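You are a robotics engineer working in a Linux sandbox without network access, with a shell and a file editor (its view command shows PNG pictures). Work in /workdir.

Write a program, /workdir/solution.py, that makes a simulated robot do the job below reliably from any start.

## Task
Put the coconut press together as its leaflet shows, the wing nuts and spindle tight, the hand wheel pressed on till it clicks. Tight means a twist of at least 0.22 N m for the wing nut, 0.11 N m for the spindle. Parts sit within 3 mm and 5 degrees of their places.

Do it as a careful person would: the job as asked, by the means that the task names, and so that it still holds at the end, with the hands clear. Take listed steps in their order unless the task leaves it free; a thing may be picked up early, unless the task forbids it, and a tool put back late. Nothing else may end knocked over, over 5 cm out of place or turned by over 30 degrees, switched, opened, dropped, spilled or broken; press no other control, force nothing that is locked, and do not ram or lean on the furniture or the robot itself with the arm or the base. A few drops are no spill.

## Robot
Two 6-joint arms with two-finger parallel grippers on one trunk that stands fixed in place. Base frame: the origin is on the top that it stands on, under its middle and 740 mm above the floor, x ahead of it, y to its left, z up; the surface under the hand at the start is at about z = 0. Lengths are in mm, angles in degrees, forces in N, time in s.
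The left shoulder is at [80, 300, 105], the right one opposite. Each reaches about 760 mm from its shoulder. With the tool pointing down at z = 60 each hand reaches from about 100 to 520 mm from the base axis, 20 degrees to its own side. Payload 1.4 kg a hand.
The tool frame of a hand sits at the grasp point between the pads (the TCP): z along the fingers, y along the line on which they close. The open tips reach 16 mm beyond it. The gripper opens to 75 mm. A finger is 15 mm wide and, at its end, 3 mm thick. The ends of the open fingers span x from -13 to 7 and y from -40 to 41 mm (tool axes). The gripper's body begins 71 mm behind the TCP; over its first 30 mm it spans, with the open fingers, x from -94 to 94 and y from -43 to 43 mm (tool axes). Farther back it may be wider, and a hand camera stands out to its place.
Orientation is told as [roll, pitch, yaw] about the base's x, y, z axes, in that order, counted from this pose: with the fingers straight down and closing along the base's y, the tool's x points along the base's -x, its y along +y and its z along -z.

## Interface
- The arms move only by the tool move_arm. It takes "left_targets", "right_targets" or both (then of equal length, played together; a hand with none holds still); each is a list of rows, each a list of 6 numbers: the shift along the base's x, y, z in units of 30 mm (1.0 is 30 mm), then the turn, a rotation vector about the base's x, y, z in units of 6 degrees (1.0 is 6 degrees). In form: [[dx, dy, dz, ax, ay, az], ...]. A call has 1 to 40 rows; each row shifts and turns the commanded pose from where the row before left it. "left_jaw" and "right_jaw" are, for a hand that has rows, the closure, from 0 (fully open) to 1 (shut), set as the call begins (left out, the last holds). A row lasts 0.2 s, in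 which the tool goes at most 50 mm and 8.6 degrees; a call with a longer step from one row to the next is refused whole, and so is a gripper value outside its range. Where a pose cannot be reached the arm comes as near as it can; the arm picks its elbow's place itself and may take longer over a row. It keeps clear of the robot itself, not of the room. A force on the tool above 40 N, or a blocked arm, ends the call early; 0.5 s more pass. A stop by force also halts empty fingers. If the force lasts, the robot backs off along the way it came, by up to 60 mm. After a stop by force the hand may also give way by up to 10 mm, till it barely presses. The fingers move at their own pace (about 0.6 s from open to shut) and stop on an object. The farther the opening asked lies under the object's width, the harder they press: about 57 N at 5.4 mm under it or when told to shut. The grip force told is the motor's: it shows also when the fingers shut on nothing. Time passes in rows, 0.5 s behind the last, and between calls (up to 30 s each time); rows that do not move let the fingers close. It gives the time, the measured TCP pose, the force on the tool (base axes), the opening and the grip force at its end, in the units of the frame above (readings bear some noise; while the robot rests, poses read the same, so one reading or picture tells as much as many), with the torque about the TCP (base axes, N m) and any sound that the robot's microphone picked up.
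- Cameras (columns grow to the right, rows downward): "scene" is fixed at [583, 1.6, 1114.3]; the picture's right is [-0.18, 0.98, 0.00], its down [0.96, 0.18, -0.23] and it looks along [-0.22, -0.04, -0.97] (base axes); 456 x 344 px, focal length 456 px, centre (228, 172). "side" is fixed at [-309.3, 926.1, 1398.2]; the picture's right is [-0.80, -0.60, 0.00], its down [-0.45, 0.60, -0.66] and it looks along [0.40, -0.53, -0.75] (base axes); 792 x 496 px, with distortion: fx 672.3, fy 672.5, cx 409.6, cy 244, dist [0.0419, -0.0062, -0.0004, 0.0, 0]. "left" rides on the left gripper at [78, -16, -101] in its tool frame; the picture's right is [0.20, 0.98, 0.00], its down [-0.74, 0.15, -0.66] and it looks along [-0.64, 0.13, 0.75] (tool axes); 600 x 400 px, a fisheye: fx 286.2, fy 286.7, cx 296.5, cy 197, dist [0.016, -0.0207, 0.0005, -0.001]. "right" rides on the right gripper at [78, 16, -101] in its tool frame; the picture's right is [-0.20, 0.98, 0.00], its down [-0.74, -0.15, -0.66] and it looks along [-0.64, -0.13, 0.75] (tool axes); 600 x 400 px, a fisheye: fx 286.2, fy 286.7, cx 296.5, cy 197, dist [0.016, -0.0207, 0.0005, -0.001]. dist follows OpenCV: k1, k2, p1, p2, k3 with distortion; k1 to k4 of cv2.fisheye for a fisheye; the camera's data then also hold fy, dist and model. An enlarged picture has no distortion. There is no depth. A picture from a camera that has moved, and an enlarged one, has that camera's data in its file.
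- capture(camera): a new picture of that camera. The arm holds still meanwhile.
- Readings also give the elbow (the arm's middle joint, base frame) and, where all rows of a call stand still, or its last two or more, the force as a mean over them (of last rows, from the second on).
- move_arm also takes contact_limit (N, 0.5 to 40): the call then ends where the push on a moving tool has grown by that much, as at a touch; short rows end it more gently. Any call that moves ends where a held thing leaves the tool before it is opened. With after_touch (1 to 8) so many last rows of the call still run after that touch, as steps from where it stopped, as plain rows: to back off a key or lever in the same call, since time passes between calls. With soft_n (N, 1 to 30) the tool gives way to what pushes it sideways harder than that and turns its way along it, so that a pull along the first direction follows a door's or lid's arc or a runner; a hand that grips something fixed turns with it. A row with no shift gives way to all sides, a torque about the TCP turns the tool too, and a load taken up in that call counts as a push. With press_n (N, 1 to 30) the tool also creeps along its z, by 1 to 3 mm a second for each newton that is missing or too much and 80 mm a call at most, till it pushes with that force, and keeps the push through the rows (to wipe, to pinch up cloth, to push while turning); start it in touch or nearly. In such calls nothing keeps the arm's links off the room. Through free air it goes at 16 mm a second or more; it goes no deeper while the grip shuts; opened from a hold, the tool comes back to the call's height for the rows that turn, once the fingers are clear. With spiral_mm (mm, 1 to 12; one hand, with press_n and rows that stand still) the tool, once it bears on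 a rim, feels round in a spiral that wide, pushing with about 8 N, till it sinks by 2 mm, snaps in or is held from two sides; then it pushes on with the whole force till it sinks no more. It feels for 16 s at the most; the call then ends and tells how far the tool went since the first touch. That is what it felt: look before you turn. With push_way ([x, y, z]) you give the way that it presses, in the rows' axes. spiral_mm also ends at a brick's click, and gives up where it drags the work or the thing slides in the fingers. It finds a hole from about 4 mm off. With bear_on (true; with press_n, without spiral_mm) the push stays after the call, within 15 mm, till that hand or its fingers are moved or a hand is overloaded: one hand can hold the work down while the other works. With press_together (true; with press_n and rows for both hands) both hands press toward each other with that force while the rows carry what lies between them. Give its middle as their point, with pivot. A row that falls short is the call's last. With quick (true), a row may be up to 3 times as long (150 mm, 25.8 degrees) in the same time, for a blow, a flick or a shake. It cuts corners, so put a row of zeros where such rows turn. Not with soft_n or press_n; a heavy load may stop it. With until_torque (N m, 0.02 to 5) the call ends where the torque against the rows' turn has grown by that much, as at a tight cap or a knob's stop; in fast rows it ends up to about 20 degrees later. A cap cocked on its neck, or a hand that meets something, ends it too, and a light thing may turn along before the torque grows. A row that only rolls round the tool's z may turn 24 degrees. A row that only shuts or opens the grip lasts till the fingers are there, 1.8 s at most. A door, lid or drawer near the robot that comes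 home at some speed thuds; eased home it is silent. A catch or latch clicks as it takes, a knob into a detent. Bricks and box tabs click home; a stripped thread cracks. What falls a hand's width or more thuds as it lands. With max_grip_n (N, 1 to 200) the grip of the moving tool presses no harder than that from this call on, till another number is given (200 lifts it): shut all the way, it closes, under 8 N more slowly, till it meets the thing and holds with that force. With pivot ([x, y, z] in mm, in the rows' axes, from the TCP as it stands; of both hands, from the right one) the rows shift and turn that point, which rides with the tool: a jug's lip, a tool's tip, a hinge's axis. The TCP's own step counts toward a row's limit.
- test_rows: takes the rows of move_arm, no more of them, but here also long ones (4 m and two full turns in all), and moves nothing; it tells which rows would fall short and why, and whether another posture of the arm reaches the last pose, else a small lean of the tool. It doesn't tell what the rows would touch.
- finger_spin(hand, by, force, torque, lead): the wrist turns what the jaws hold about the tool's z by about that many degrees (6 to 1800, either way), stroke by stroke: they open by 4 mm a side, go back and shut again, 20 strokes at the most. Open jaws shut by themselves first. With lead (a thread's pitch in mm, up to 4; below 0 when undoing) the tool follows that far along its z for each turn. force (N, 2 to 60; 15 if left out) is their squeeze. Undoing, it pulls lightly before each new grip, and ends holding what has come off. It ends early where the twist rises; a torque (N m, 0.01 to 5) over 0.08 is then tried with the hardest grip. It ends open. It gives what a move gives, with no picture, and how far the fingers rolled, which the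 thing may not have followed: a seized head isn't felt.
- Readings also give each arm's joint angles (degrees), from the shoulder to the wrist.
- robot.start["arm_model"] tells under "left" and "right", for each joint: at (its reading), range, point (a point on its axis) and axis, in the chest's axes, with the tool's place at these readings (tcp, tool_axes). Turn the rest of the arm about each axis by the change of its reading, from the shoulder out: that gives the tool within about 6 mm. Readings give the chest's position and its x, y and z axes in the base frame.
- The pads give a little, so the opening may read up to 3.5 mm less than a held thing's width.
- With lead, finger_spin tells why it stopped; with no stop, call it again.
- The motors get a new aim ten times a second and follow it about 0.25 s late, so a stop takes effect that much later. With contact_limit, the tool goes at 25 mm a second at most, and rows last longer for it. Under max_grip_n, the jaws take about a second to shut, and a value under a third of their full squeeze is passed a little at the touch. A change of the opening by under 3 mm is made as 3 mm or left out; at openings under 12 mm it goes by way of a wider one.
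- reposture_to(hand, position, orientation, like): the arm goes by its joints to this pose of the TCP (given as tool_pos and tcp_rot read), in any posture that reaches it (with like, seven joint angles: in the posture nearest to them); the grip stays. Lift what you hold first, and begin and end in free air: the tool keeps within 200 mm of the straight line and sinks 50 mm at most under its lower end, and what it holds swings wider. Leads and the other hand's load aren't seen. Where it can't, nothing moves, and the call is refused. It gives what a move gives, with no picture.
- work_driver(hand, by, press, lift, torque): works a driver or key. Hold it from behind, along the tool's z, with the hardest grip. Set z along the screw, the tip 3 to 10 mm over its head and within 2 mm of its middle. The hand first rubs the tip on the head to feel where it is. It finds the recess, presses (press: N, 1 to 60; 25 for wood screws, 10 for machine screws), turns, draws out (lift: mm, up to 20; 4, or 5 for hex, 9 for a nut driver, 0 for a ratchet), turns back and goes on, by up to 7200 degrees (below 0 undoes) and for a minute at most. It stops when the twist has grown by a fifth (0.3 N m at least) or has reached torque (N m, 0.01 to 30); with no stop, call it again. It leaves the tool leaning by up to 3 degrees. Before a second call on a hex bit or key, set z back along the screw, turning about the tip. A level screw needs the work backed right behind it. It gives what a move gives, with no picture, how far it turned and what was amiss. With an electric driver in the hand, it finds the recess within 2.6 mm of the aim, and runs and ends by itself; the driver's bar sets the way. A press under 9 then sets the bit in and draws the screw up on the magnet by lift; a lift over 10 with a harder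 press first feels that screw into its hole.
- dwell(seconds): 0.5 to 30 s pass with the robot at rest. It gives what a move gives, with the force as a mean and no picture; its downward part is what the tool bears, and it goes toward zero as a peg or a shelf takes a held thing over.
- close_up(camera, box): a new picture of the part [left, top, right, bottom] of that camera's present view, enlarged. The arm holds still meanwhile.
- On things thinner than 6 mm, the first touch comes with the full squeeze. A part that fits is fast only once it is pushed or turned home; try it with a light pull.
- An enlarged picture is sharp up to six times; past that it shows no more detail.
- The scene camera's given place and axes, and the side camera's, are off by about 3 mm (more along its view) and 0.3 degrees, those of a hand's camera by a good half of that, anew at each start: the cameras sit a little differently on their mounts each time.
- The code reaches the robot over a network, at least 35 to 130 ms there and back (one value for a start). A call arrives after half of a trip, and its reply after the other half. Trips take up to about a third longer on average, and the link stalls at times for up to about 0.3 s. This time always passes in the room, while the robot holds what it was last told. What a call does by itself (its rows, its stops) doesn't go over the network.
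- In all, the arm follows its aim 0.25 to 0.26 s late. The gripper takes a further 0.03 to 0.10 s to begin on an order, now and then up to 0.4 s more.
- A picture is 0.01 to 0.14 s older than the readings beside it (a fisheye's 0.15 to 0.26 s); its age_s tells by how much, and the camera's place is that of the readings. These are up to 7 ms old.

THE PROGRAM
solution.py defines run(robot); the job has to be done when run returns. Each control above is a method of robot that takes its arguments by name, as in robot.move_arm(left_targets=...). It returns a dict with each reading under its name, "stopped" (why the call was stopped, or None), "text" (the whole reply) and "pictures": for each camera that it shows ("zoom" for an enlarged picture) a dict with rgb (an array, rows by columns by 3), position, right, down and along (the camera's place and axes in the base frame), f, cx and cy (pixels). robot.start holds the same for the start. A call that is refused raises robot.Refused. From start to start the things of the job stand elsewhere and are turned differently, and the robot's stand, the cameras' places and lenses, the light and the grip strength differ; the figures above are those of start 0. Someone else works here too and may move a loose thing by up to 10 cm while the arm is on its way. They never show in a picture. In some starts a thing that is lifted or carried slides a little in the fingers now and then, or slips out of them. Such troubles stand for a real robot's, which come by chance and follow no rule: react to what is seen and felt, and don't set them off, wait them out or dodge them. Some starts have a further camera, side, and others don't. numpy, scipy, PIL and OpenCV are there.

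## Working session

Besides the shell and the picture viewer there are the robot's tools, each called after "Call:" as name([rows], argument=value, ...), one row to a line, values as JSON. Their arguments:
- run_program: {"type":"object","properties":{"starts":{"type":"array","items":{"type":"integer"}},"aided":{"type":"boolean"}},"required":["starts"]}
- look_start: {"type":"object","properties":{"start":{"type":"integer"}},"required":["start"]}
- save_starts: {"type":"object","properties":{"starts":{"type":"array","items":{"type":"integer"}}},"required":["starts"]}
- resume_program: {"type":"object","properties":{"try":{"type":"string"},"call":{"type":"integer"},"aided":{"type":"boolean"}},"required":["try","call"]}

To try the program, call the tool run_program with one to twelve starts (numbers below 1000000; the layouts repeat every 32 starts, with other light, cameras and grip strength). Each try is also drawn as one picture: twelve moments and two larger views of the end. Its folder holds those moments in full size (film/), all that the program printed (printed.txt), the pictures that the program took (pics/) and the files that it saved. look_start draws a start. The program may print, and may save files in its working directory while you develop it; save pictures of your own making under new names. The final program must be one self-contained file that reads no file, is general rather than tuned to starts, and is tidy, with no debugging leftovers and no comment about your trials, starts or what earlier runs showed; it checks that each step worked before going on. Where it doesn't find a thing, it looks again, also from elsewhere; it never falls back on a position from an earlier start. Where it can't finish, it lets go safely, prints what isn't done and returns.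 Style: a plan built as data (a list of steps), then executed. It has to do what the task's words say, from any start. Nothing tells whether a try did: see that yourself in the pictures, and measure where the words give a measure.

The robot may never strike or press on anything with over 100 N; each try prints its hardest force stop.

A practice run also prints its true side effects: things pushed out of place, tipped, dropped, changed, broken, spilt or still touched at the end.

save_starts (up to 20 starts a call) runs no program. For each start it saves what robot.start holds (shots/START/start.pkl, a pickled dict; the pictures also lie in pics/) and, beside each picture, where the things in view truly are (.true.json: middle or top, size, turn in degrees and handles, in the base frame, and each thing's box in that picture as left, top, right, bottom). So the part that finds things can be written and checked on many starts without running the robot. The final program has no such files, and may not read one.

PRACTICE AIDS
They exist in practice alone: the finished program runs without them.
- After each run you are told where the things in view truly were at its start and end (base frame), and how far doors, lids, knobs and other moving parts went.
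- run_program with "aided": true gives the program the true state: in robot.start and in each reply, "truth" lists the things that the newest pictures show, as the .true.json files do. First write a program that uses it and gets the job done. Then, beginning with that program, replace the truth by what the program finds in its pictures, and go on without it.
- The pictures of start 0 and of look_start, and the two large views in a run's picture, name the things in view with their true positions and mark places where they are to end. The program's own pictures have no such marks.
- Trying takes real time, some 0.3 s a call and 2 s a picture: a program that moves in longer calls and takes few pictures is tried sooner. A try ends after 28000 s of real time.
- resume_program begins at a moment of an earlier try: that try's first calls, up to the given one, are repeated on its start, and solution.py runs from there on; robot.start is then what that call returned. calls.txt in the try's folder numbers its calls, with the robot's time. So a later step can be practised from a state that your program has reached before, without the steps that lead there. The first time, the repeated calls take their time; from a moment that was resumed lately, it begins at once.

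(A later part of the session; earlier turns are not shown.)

View /tmp/m.png

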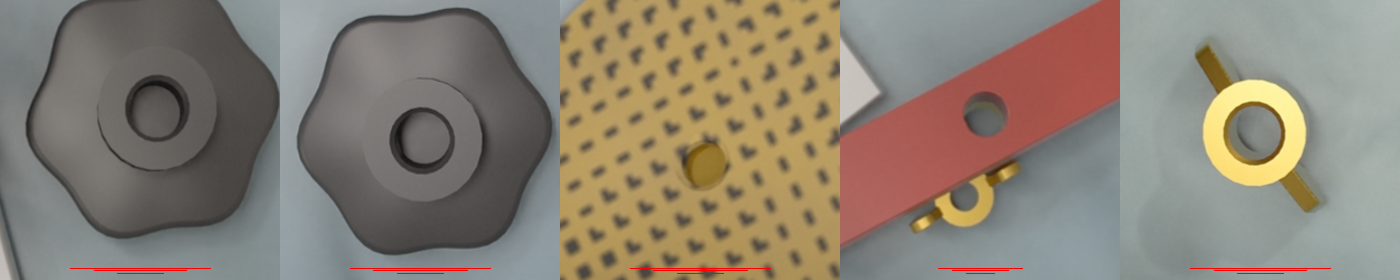

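```bash
cd /workdir; wc -l src/*; ls dev; df -h . | tail -1
```

```text
    11 src/00_head.py
   219 src/10_geometry.py
   188 src/20_parts.py
   231 src/30_view.py
   104 src/40_belief.py
    44 src/45_hand.py
   331 src/50_arm.py
   377 src/60_world.py
   180 src/70_plan.py
   169 src/80_moves.py
   339 src/85_skills.py
   158 src/87_thread.py
    80 src/90_main.py
  2431 total
ba.py
base0.py
bend.py
c_stage1.py
campose.py
cams0.pkl
cmp.py
colours.py
data.py
errfit.py
final.py
fingers.py
grid.py
harness.py
holes.py
lib.py
measure.py
mk.sh
mont.py
moves.py
off.py
ov.sh
planall.py
planall.sh
plot.py
samples.py
shapes0.py
shapes1.py
slips.py
spin_rank.py
sub.py
t_collect.py
t_drop.py
t_fric.py
t_nut.py
t_nut2.py
t_nut3.py
t_plan.py
t_rows.py
t_servo.py
t_sp.py
t_start.py
t_stiff.py
t_wh.py
tr.sh
truth.py
why.py
/dev/vda        252G   25G   57G  30% /
```

```bash
cd /workdir; cat src/00_head.py src/10_geometry.py src/20_parts.py
```

```text
import collections
import copy
import functools
import itertools

import cv2
import numpy as np
from scipy import ndimage
from scipy.sparse.csgraph import dijkstra
from scipy.spatial import ConvexHull

# ---------------------------------------------------------------- geometry (mm, degrees)

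X, Y, Z = np.eye(3)


def unit(v):
    return v / (np.linalg.norm(v, axis=-1, keepdims=True) + 1e-12)


def rot(vector):
    """Rotation matrix of a rotation vector in degrees."""
    return cv2.Rodrigues(np.radians(np.asarray(vector, float)))[0]


def rotvec(R):
    v = np.array([R[2, 1] - R[1, 2], R[0, 2] - R[2, 0], R[1, 0] - R[0, 1]]) / 2
    sine = np.linalg.norm(v)
    return v / (sine + 1e-15) * np.degrees(np.arctan2(sine, (np.trace(R[:3, :3]) - 1) / 2))


def spin(axis, angle):
    """Rotation matrices about axis 0, 1 or 2, for an array of angles."""
    angle = np.radians(angle)
    i, j = (axis + 1) % 3, (axis + 2) % 3
    R = np.zeros(np.shape(angle) + (3, 3))
    R[..., axis, axis] = 1
    R[..., i, i] = R[..., j, j] = np.cos(angle)
    R[..., j, i] = np.sin(angle)
    R[..., i, j] = -R[..., j, i]
    return R


def frame(p=(0, 0, 0), R=np.eye(3)):
    T = np.zeros(np.broadcast_shapes(np.shape(p)[:-1], R.shape[:-2]) + (4, 4))
    T[..., :3, :3], T[..., :3, 3], T[..., 3, 3] = R, p, 1
    return T


def flat(x, y, yaw=0.0, z=0.0):
    """An upright frame."""
    return frame((x, y, z), rot(Z * yaw))


def turns(step):
    """Frames turned about z, all the way round."""
    return frame(R=spin(2, np.arange(0, 360, step)))


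def inv(T):
    return np.linalg.inv(T)


def apply(T, points):
    return np.asarray(points) @ T[:3, :3].T + T[:3, 3]


def nudge(T, d):
    """T shifted by d[:3] and turned about its own origin by d[3:], both in the outer axes."""
    return frame(T[:3, 3] + d[:3], rot(d[3:]) @ T[:3, :3])


def shifted(T, d):
    return frame(T[..., :3, 3] + d, T[..., :3, :3])


def between(A, B):
    """The nudge that takes A to B."""
    return np.r_[B[:3, 3] - A[:3, 3], rotvec(B[:3, :3] @ A[:3, :3].T)]


def yaw_of(T):
    return np.degrees(np.arctan2(T[1, 0], T[0, 0]))


def lean_of(T):
    return np.degrees(np.arccos(np.clip(T[2, 2], -1, 1)))


def wrap(angle, period=360.0):
    return (angle + period / 2) % period - period / 2


def circle(radius, z=0.0, count=24, centre=(0, 0)):
    a = np.arange(count) * 2 * np.pi / count
    return np.c_[centre[0] + radius * np.cos(a), centre[1] + radius * np.sin(a), np.full(count, z)]


def box(x, y, z):
    return np.array([(a, b, c) for a in x for b in y for c in z], float)


class Shape:
    """A rigid thing: turned profiles and convex blocks, and the edges that show in pictures.

    A profile is (x, y, [(r, z, sharp), ...]), listed outward, upward and then inward.
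    Lines are chains of points along sharp edges. Bends are chains with the normals of the
    faces beside them; like a profile's corners that are not sharp, they show only as silhouettes.
    """
    STEP, NEAR = 1.0, 64.0

    def __init__(self, lathes=(), blocks=(), lines=(), bends=()):
        self.lathes, self.blocks = lathes, [np.array(b, float) for b in blocks]
        self.planes = [np.unique(ConvexHull(b).equations.round(5), axis=0) for b in self.blocks]
        self.cones = np.array([(x, y, *a[:2], *b[:2]) for x, y, profile in lathes
                               for a, b in zip(profile, profile[1:])], float).reshape(-1, 6)
        chains = [(line, 0, 0) for line in lines] + list(bends)
        for x, y, profile in lathes:
            ways = np.diff(np.array(profile, float)[:, :2], axis=0)
            for k, (r, z, sharp) in enumerate(profile):
                out = circle(1, 0, max(12, int(2 * np.pi * r / self.STEP)))
                out = np.vstack([out, out[:1]])
                if sharp:
                    chains.append((r * out + (x, y, z), 0, 0))
                elif 0 < k < len(ways) and np.linalg.det(ways[k - 1:k + 1]) > 0:
                    chains.append((r * out + (x, y, z), *(dz * out - dr * Z for dr, dz in ways[k - 1:k + 1])))
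        rows = np.vstack([np.zeros((0, 13))] + [self._sample(k, *chain) for k, chain in enumerate(chains)])
        self.points, self.ways, self.before, self.after = np.split(rows[:, :12], 4, axis=1)
        self.edge, self.chains = rows[:, 12].astype(int), len(chains)
        self.pieces = self.blocks + [np.vstack([circle(r, z, 16, (x, y)) for r, z, _ in profile])
                                     for x, y, profile in lathes]
        corners = np.vstack(self.pieces)
        self.corners = corners[ConvexHull(corners).vertices]
        self.low, self.high = corners.min(0), corners.max(0)
        self.centre = (self.low + self.high) / 2
        self.radius = np.linalg.norm(corners - self.centre, axis=1).max()

    def _sample(self, number, chain, before, after):
        """Evenly spaced points of a chain, each with its direction, the normals and the chain's number."""
        chain = np.array(chain, float)
        steps = np.diff(chain, axis=0)
        run = np.r_[0, np.cumsum(np.linalg.norm(steps, axis=1))]
        count = max(1, round(run[-1] / self.STEP))
        at = np.interp((np.arange(count) + 0.5) / count * run[-1], run, np.arange(len(chain)))
        k = at.astype(int)
        return np.c_[chain[k] + (at - k)[:, None] * steps[k], unit(steps[k]), (before + 0 * chain)[k],
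                     (after + 0 * chain)[k], np.full(count, number)]

    def skin(self):
        """Points spread over the surface."""
        rims = [circle(r, z, int(r / 2) + 4, (x, y)) for x, y, r0, z0, r1, z1 in self.cones
                for r, z in np.linspace((r0, z0), (r1, z1), int(np.hypot(r1 - r0, z1 - z0) / 14) + 2)]
        skin = np.vstack([self.corners, self.points[::6]] + rims)
        return skin[np.unique(np.round(skin / 7), axis=0, return_index=True)[1]]

    def sections(self):
        return [self._section(profile) for _, _, profile in self.lathes]

    def _section(self, profile):
        """Distances from a profile, on a grid of half millimetres."""
        points = np.array(profile, float)[:, :2]
        if points[-1, 0] == 0:
            points = np.vstack([points, (0, points[0, 1])])
        low = np.array([0, points[:, 1].min() - self.NEAR])
        solid = np.zeros((2 * (points.max(0) + self.NEAR - low)).astype(int)[::-1] + 1, np.uint8)
        cv2.fillPoly(solid, [np.round(2 * (points - low)).astype(np.int32)], 1)
        return low[1], ndimage.distance_transform_edt(solid == 0).T / 2

    def distance(self, points):
        """How far points lie from the solid; beyond NEAR it may be too little."""
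        far = np.linalg.norm(points - points.clip(self.low, self.high), axis=1)
        near = far < self.NEAR
        p = points[near]
        found = [(p @ planes[:, :3].T + planes[:, 3]).max(1) for planes in self.planes]
        for (x, y, _), (floor, grid) in zip(self.lathes, self.sections):
            r, z = np.hypot(p[:, 0] - x, p[:, 1] - y), p[:, 2] - floor
            found.append(grid[(2 * r + 0.5).astype(int).clip(0, grid.shape[0] - 1),
                              (2 * z + 0.5).astype(int).clip(0, grid.shape[1] - 1)])
        far[near] = np.maximum(far[near], np.min(found, axis=0))
        return far

    def outline(self, eye):
        """Points, directions and edge numbers of the edges and silhouettes for this eye point."""
        sight = eye - self.points
        shown = (self.before * sight).sum(1) * (self.after * sight).sum(1) <= 0
        rows = [np.c_[self.points[shown], self.ways[shown], np.zeros((shown.sum(), 6)), self.edge[shown]]]
        for k, (x, y, r0, z0, r1, z1) in enumerate(self.cones):
            if z1 - z0 < 1.5:
                continue
            c = (r0 + (r1 - r0) / (z1 - z0) * (eye[2] - z0)) / (np.hypot(eye[0] - x, eye[1] - y) + 1e-9)
            for side in (0, 1) if abs(c) < 0.98 else ():
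                a = np.arctan2(eye[1] - y, eye[0] - x) + (2 * side - 1) * np.arccos(c)
                ends = [(x + r * np.cos(a), y + r * np.sin(a), z) for r, z in ((r0, z0), (r1, z1))]
                rows.append(self._sample(self.chains + 2 * k + side, ends, 0, 0))
        rows = np.vstack(rows)
        return rows[:, :3], rows[:, 3:6], rows[:, 12].astype(int)

    def hides(self, points, eye, start=1.2):
        """Which points does this solid hide from the eye?"""
        way = eye - points
        length = np.linalg.norm(way, axis=1)
        way = way / length[:, None]
        hidden = np.zeros(len(points), bool)
        near = np.linalg.norm(np.cross(self.centre - points, way), axis=1) < self.radius + 1
        if not near.any():
            return hidden
        p, w, length = points[near], way[near], length[near, None]
        hit = np.zeros(len(p), bool)
        with np.errstate(all="ignore"):
            for planes in self.planes:
                height, rate = p @ planes[:, :3].T + planes[:, 3] + 0.15, w @ planes[:, :3].T
                t = -height / rate
                enter = np.where(rate < 0, t, start).max(1).clip(start)
                hit |= enter < np.where(rate >= 0, t, length).min(1)
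            if len(self.cones):
                x, y, r0, z0, r1, z1 = self.cones.T
                z1 = np.where(z1 == z0, z0 + 0.02, z1)
                slope = (r1 - r0) / (z1 - z0)
                px, py = p[:, :1] - x, p[:, 1:2] - y
                r, dr = r0 - 0.15 * np.sign(z1 - z0) + slope * (p[:, 2:] - z0), slope * w[:, 2:]
                a = w[:, :1] ** 2 + w[:, 1:2] ** 2 - dr ** 2
                b = px * w[:, :1] + py * w[:, 1:2] - r * dr
                root = np.sqrt(b * b - a * (px ** 2 + py ** 2 - r ** 2))
                for t in ((-b - root) / a, (-b + root) / a):
                    share = (p[:, 2:] + t * w[:, 2:] - z0) / (z1 - z0)
                    hit |= ((t > start) & (t < length) & (share >= 0) & (share <= 1)).any(1)
        hidden[near] = hit
        return hidden
# ---------------------------------------------------------------- the parts' shapes

def loop(points):
    return list(points) + [points[0]]


def rectangle(x, y, z):
    return loop([(x[0], y[0], z), (x[1], y[0], z), (x[1], y[1], z), (x[0], y[1], z)])


def turned(*profile):
    return Shape([(0, 0, profile)])


def rounded_top(x, y, z, radius):
    """The upper and the upright edges of a block with rounded edges, as bends."""
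    size, bends = np.array([x, y, z], float) + [radius, -radius], []
    for axis, angle in itertools.product(range(3), range(15, 360, 30)):
        before, out, after = (np.roll(rot(X * (angle + turn)) @ Y, axis) for turn in (-15, 0, 15))
        ends = [np.where(out > 0.1, size[:, 1], np.where(out < -0.1, size[:, 0], size[:, k])) for k in (0, 1)]
        if out[2] > -0.1:
            bends.append((ends + radius * out, before, after))
    return bends


def bead(r, z, radius, first, last):
    return [(r + radius * np.cos(a), z + radius * np.sin(a), 0) for a in np.radians(np.arange(first, last + 1, 30))]


PLATE, DECK, SHOULDER, STUD_TOP, POST_X, RING_Y = 8.0, 52.0, 156.0, 182.0, 89.9, -102.8
CORNERS = list(itertools.product((-1, 1), repeat=2))


def make_stand():
    """Origin on the table midway between the posts; the beaker's ring lies along -y."""
    posts = [(s * POST_X, 0, [(9, DECK, 1), (9, SHOULDER, 1), (4.85, SHOULDER, 0), (4.85, STUD_TOP - 2.6, 0),
                              (4, STUD_TOP - 0.1, 1), (0, STUD_TOP - 0.1, 0)]) for s in (-1, 1)]
    pegs = [(50.25 * a, 50.25 * b, [(3.85, DECK, 1), (3.85, 58.4, 0), (1.2, 64, 1), (0, 64, 0)]) for a, b in CORNERS]
    ring = [(0, RING_Y, [(27.95, PLATE, 1), (27.95, 14, 1), (25.4, 14, 1), (23.45, 11.9, 1), (23.45, PLATE, 1)])]
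    wood = np.array([(-111.7, 111.7), (-71.6, 79.75), (4, DECK)])
    plate = np.array([(-114.1, 114.1), (-134.1, 81.5), (-0.5, PLATE)])
    return Shape(posts + pegs + ring, [box(*wood + [0.9, -0.9]), box(*plate + [0.5, -0.5])],
                 [rectangle((-111.4, 111.4), (-71.3, 79.5), PLATE + 0.4)],
                 rounded_top(*wood, 3.2) + rounded_top(*plate, 1.5))


def spout_pieces():
    """The blocks and lines of the pan's spout, which points along -y."""
    lines = [[(10.5 * s, -66, z), (10.5 * s, -98, z)] for s in (-1, 1) for z in (0, 13.7)]
    lines.append([(-10.5, -98, 13.7), (-10.5, -98, 0), (10.5, -98, 0), (10.5, -98, 13.7)])
    sides = (((-10.5, 10.5), 2.5), ((-10.5, -9), 13.7), ((9, 10.5), 13.7))
    return [box(x, (-98, -65), (0, z)) for x, z in sides], lines


def make_pan():
    dish = [(0, 0, 0), (65.6, 0, 1), (65.9, 20, 1), (63, 20, 1), (63, 4, 1), (4, 4, 1), (4, 9, 0), (1.5, 12, 1),
            (0, 12, 0)]
    studs = [(x, y, [(3, 4, 1), (3, 9, 0), (1.1, 12.6, 0)]) for x, y, _ in circle(52.1, 0, 6)]
    return Shape([(0, 0, dish)] + studs, *spout_pieces())


def make_crossbar():
    size = ((-105.7, 105.7), (-15.85, 15.85))
    boss = (0, 0, [(14.25, 12, 1), (14.25, 22, 1), (8.7, 22, 1), (7.5, 20.4, 0), (7.5, 12, 0)])
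    holes = [(s * POST_X, 0, [(5.6, 11.9, 1), (5.6, 11.5, 0)]) for s in (-1, 1)]
    lines = [rectangle(*size, z) for z in (0.4, 11.9)]
    lines += [[(105.7 * a, 15.85 * b, 0), (105.7 * a, 15.85 * b, 11.9)] for a, b in CORNERS]
    return Shape([boss] + holes, [box(*size, (0, 11.9))], lines)


def make_nut():
    """The wings lie along x."""
    wing = ((10.35, 4), (19.7, 8.4), (22.1, 20.9), (20.3, 23.6), (14.3, 23.7), (9.85, 16))
    faces = [[(s * x, y, z) for x, z in wing] for s in (-1, 1) for y in (-1.9, 1.9)]
    hub = [(5.25, 0, 0), (10.35, 0, 1), (10.35, 16, 1), (5.25, 16, 1), (5.25, 0, 0)]
    return Shape([(0, 0, hub)], [faces[0] + faces[1], faces[2] + faces[3]], faces)


def make_wheel():
    """Six lobes, one of them along x."""
    a = np.arange(73) * np.pi / 36
    rim = lambda r, z: np.c_[(r + 1.55 * np.cos(6 * a))[:, None] * np.c_[np.cos(a), np.sin(a)], np.full(73, z)]
    under, low, high, top = rim(24.4, 12.8), rim(25.75, 14.3), rim(25.75, 24.2), rim(24.5, 25.5)
    out = unit(np.cross(low[np.r_[1:73, 1]] - low[np.r_[71, 0:72]], Z))
    bends = [(under, -Z, out - Z), (low, out - Z, out), (high, out, out + Z), (top, out + Z, Z)]
    bends += [([low[k], high[k]], out[k] + out[k - 1], out[k] + out[k + 1]) for k in range(1, 72)]
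    core = np.vstack([circle(26.2, z, 6) for z in (13.4, 25)])
    return Shape([(0, 0, [(0, 0, 0), (10.8, 0, 0), (11.5, 0.7, 0), (11.5, 12.8, 0)])], [core], bends=bends)


def make_leaflet():
    """A board that leans back along x."""
    face = [(-96, -210, 3), (-96, 210, 3), (56, 210, 263), (56, -210, 263)]
    return Shape([], [face + [(x, y, z) for x, z in ((96, 0), (62, 260)) for y in (-210, 210)]], [loop(face)])


class Kind:
    """What a part looks like and how it may lie.

    colours: points in the part with the colour that they show;
    fold: how often it repeats in a turn about its z (0 for a round part);
    rests: the turns from upright in which it can lie on the table;
    doubt: how far from where its colours show it has to be looked for;
    sign: the one small piece, if any, by which its turn is told.
    """

    def __init__(self, shape, colours, fold=0, rests=((0, 0, 0),), doubt=None, sign=None):
        self.shape, self.fold, self.sign = shape, fold, sign
        self.doubt = doubt or np.clip(0.45 * shape.radius, 12, 32)
        self.colours = [(name, np.array(points, float)) for name, points in colours.items()]
        self.rests = [self._resting(rot(turn)) for turn in rests]

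    def _resting(self, R):
        middle = R @ [0, 0, self.shape.centre[2]]
        return frame((-middle[0], -middle[1], -(self.shape.corners @ R[2]).min()), R)

    def marks(self, rest):
        """The coloured points of the part lying at rest, and points of the table around it."""
        marks = [(name, apply(rest, points)) for name, points in self.colours]
        if all(name != "table" for name, _ in marks):
            z = marks[0][1][:, 2].mean()
            foot, ways = apply(rest, self.shape.corners)[:, :2], circle(1, 0, 16)[:, :2]
            foot = foot[(ways @ foot.T).argmax(1)] + (6 + z / 2) * ways
            foot = np.vstack([foot, foot[:1]])
            run = np.r_[0, np.cumsum(np.linalg.norm(np.diff(foot, axis=0), axis=1))]
            at = np.arange(16) / 16 * run[-1]
            marks.append(("table", np.c_[np.interp(at, run, foot[:, 0]), np.interp(at, run, foot[:, 1]), [z] * 16]))
        return marks

    def period(self, rest):
        """The turn on the table after which it looks the same (0: any)."""
        return 360 if rest[2, 2] ** 2 < 0.99 else 360 / self.fold if self.fold else 0


def rings(*sizes):
    return np.vstack([circle(r, z, 8) for r, z in sizes])


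KINDS = {
    "stand": Kind(make_stand(), {"wood": box((-95, -45, 0, 45, 95), (-62, 0, 62), (DECK,)),
                                 "pale": box((-95, -50, 50, 95), (-127, -110), (PLATE,))}, 1),
    "leaflet": Kind(make_leaflet(), {"print": [(-96 + 152 * t, y, 3 + 260 * t) for t in (0.1, 0.35, 0.6, 0.85)
                                               for y in (-180, -110, -35, 35, 110, 180)],
                                     "table": [(-108, y, 0) for y in range(-200, 201, 50)]
                                     + [(-85, y, 0) for y in (-235, -225, 225, 235)]},
                    fold=12, doubt=120),                    # it faces the robot, so few turns need trying
    "pan": Kind(make_pan(), {"pale": np.vstack([rings((58, 10), (25, 4)), box((-3, 3), (-75, -90), (6,))])}, 1,
                sign=Shape([], *spout_pieces())),
    "crossbar": Kind(make_crossbar(), {"red": box((-100, -70, -45, -25, 25, 45, 70, 100), (-9, 9), (10,))}, 2),
    "piston": Kind(turned((0, 0, 0), (42.4, 0, 0), (43.4, 3, 1), (43.4, 26, 1), (11.9, 26, 1), (11.9, 44.5, 1),
                          (10.5, 46, 1), (0, 46, 0)), {"blue": rings((37, 16), (18, 24))}),
    "sieve": Kind(turned((0, 0, 0), (43, 0, 1), (43, 3.4, 0), (41.4, 5, 0), (8, 5, 1), (8, 18, 1), (5, 21, 1),
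                         (0, 21, 0)), {"brass": rings((37, 4), (18, 4))}),
    "bag": Kind(turned((0, 0, 0), (35.5, 0, 0), (39.5, 3, 0), (40.6, 9, 0), (41.25, 22, 0), (40.7, 36, 0),
                       (39.5, 42, 0), (33, 46.4, 0), (20, 48.8, 0), (10.6, 51.9, 1), (10.6, 54, 0), (12.9, 65.7, 1),
                       (0, 65.7, 0)), {"cream": rings((33, 32), (16, 48))}),
    "cylinder": Kind(turned((45, 0, 0), *bead(46.4, 1.6, 1.5, -75, 45), (47, 3.2, 0), (47, 84.8, 0),
                            *bead(46.4, 86.4, 1.5, -45, 195), (45, 84.8, 0), (45, 0, 0)),
                     {"steel": rings((40, 20), (40, 72), (20, 48))}),
    "block": Kind(turned((0, 0, 0), (31.8, 0, 1), (31.8, 28, 1), (7.85, 28, 1), (7.4, 27, 0), (7.4, 2, 0)),
                  {"wood": rings((26, 16), (17, 24))}),
    "beaker": Kind(turned((0, 0, 0), (20.8, 0, 0), (22.5, 1.8, 0), (25.55, 36.9, 0), (26.3, 36.9, 1), (26.3, 38.9, 1),
                          (24.2, 38.9, 1), (21.3, 2.3, 1), (0, 2.3, 0)), {"grey": rings((17, 24), (8, 16))}),
    "wheel": Kind(make_wheel(), {"black": rings((19, 20), (8, 20))}, 6),
    "nut": Kind(make_nut(), {"brass": np.vstack([circle(7.5, 12, 6), box((-17, -12, 12, 17), (0,), (16,))])}, 2),
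    "spindle": Kind(turned((0, 0, 0), (4.5, 0, 1), (6.7, 4, 0), (6.7, 50, 0), (13.8, 50, 1), (13.8, 63.7, 1),
                           (4.95, 63.7, 0), (4.95, 73, 0), (3.6, 74.7, 1), (0, 74.7, 0)),
                    {"metal": np.vstack([box((0,), (0,), range(6, 72, 8)), box((0,), (-8, 8), (54, 60))])},
                    rests=((0, 81.7, 0),)),
}

# The middle and the spread of: red over blue, green over both and brightness (as logarithms,
# against the table top), and the amount of fine detail.
COLOURS = {
    "table": ((0, 0, -0.1, 0), (0.11, 0.055, 0.55, 1)),
    "wood": ((0.8, -0.07, -0.45, 0), (0.4, 0.11, 0.6, 1)),
    "brass": ((1.0, 0.15, -0.35, 0), (0.55, 0.14, 0.8, 1)),
    "red": ((1.15, -0.45, -0.7, 0), (0.6, 0.25, 0.65, 1)),
    "blue": ((-0.55, -0.05, -0.3, 0), (0.33, 0.1, 0.6, 1)),
    "pale": ((0.29, -0.045, 0.25, 0), (0.15, 0.06, 0.65, 1)),
    "cream": ((0.41, -0.02, 0.2, 0), (0.12, 0.05, 0.6, 1)),
    "grey": ((0.32, -0.04, -0.25, 0), (0.15, 0.06, 0.6, 1)),
    "black": ((0.26, -0.04, -1.15, 0), (0.18, 0.08, 0.5, 1)),
    "steel": ((0.08, -0.02, -0.75, 0.07), (0.18, 0.07, 0.55, 0.06)),
    "metal": ((0.23, -0.04, -0.25, 0.07), (0.15, 0.06, 0.95, 0.055)),
    "print": ((0.38, -0.04, 0, 0.07), (0.28, 0.12, 0.9, 0.052)),
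}
GLOSSY = ("pale", "cream")                  # these may glare white
```

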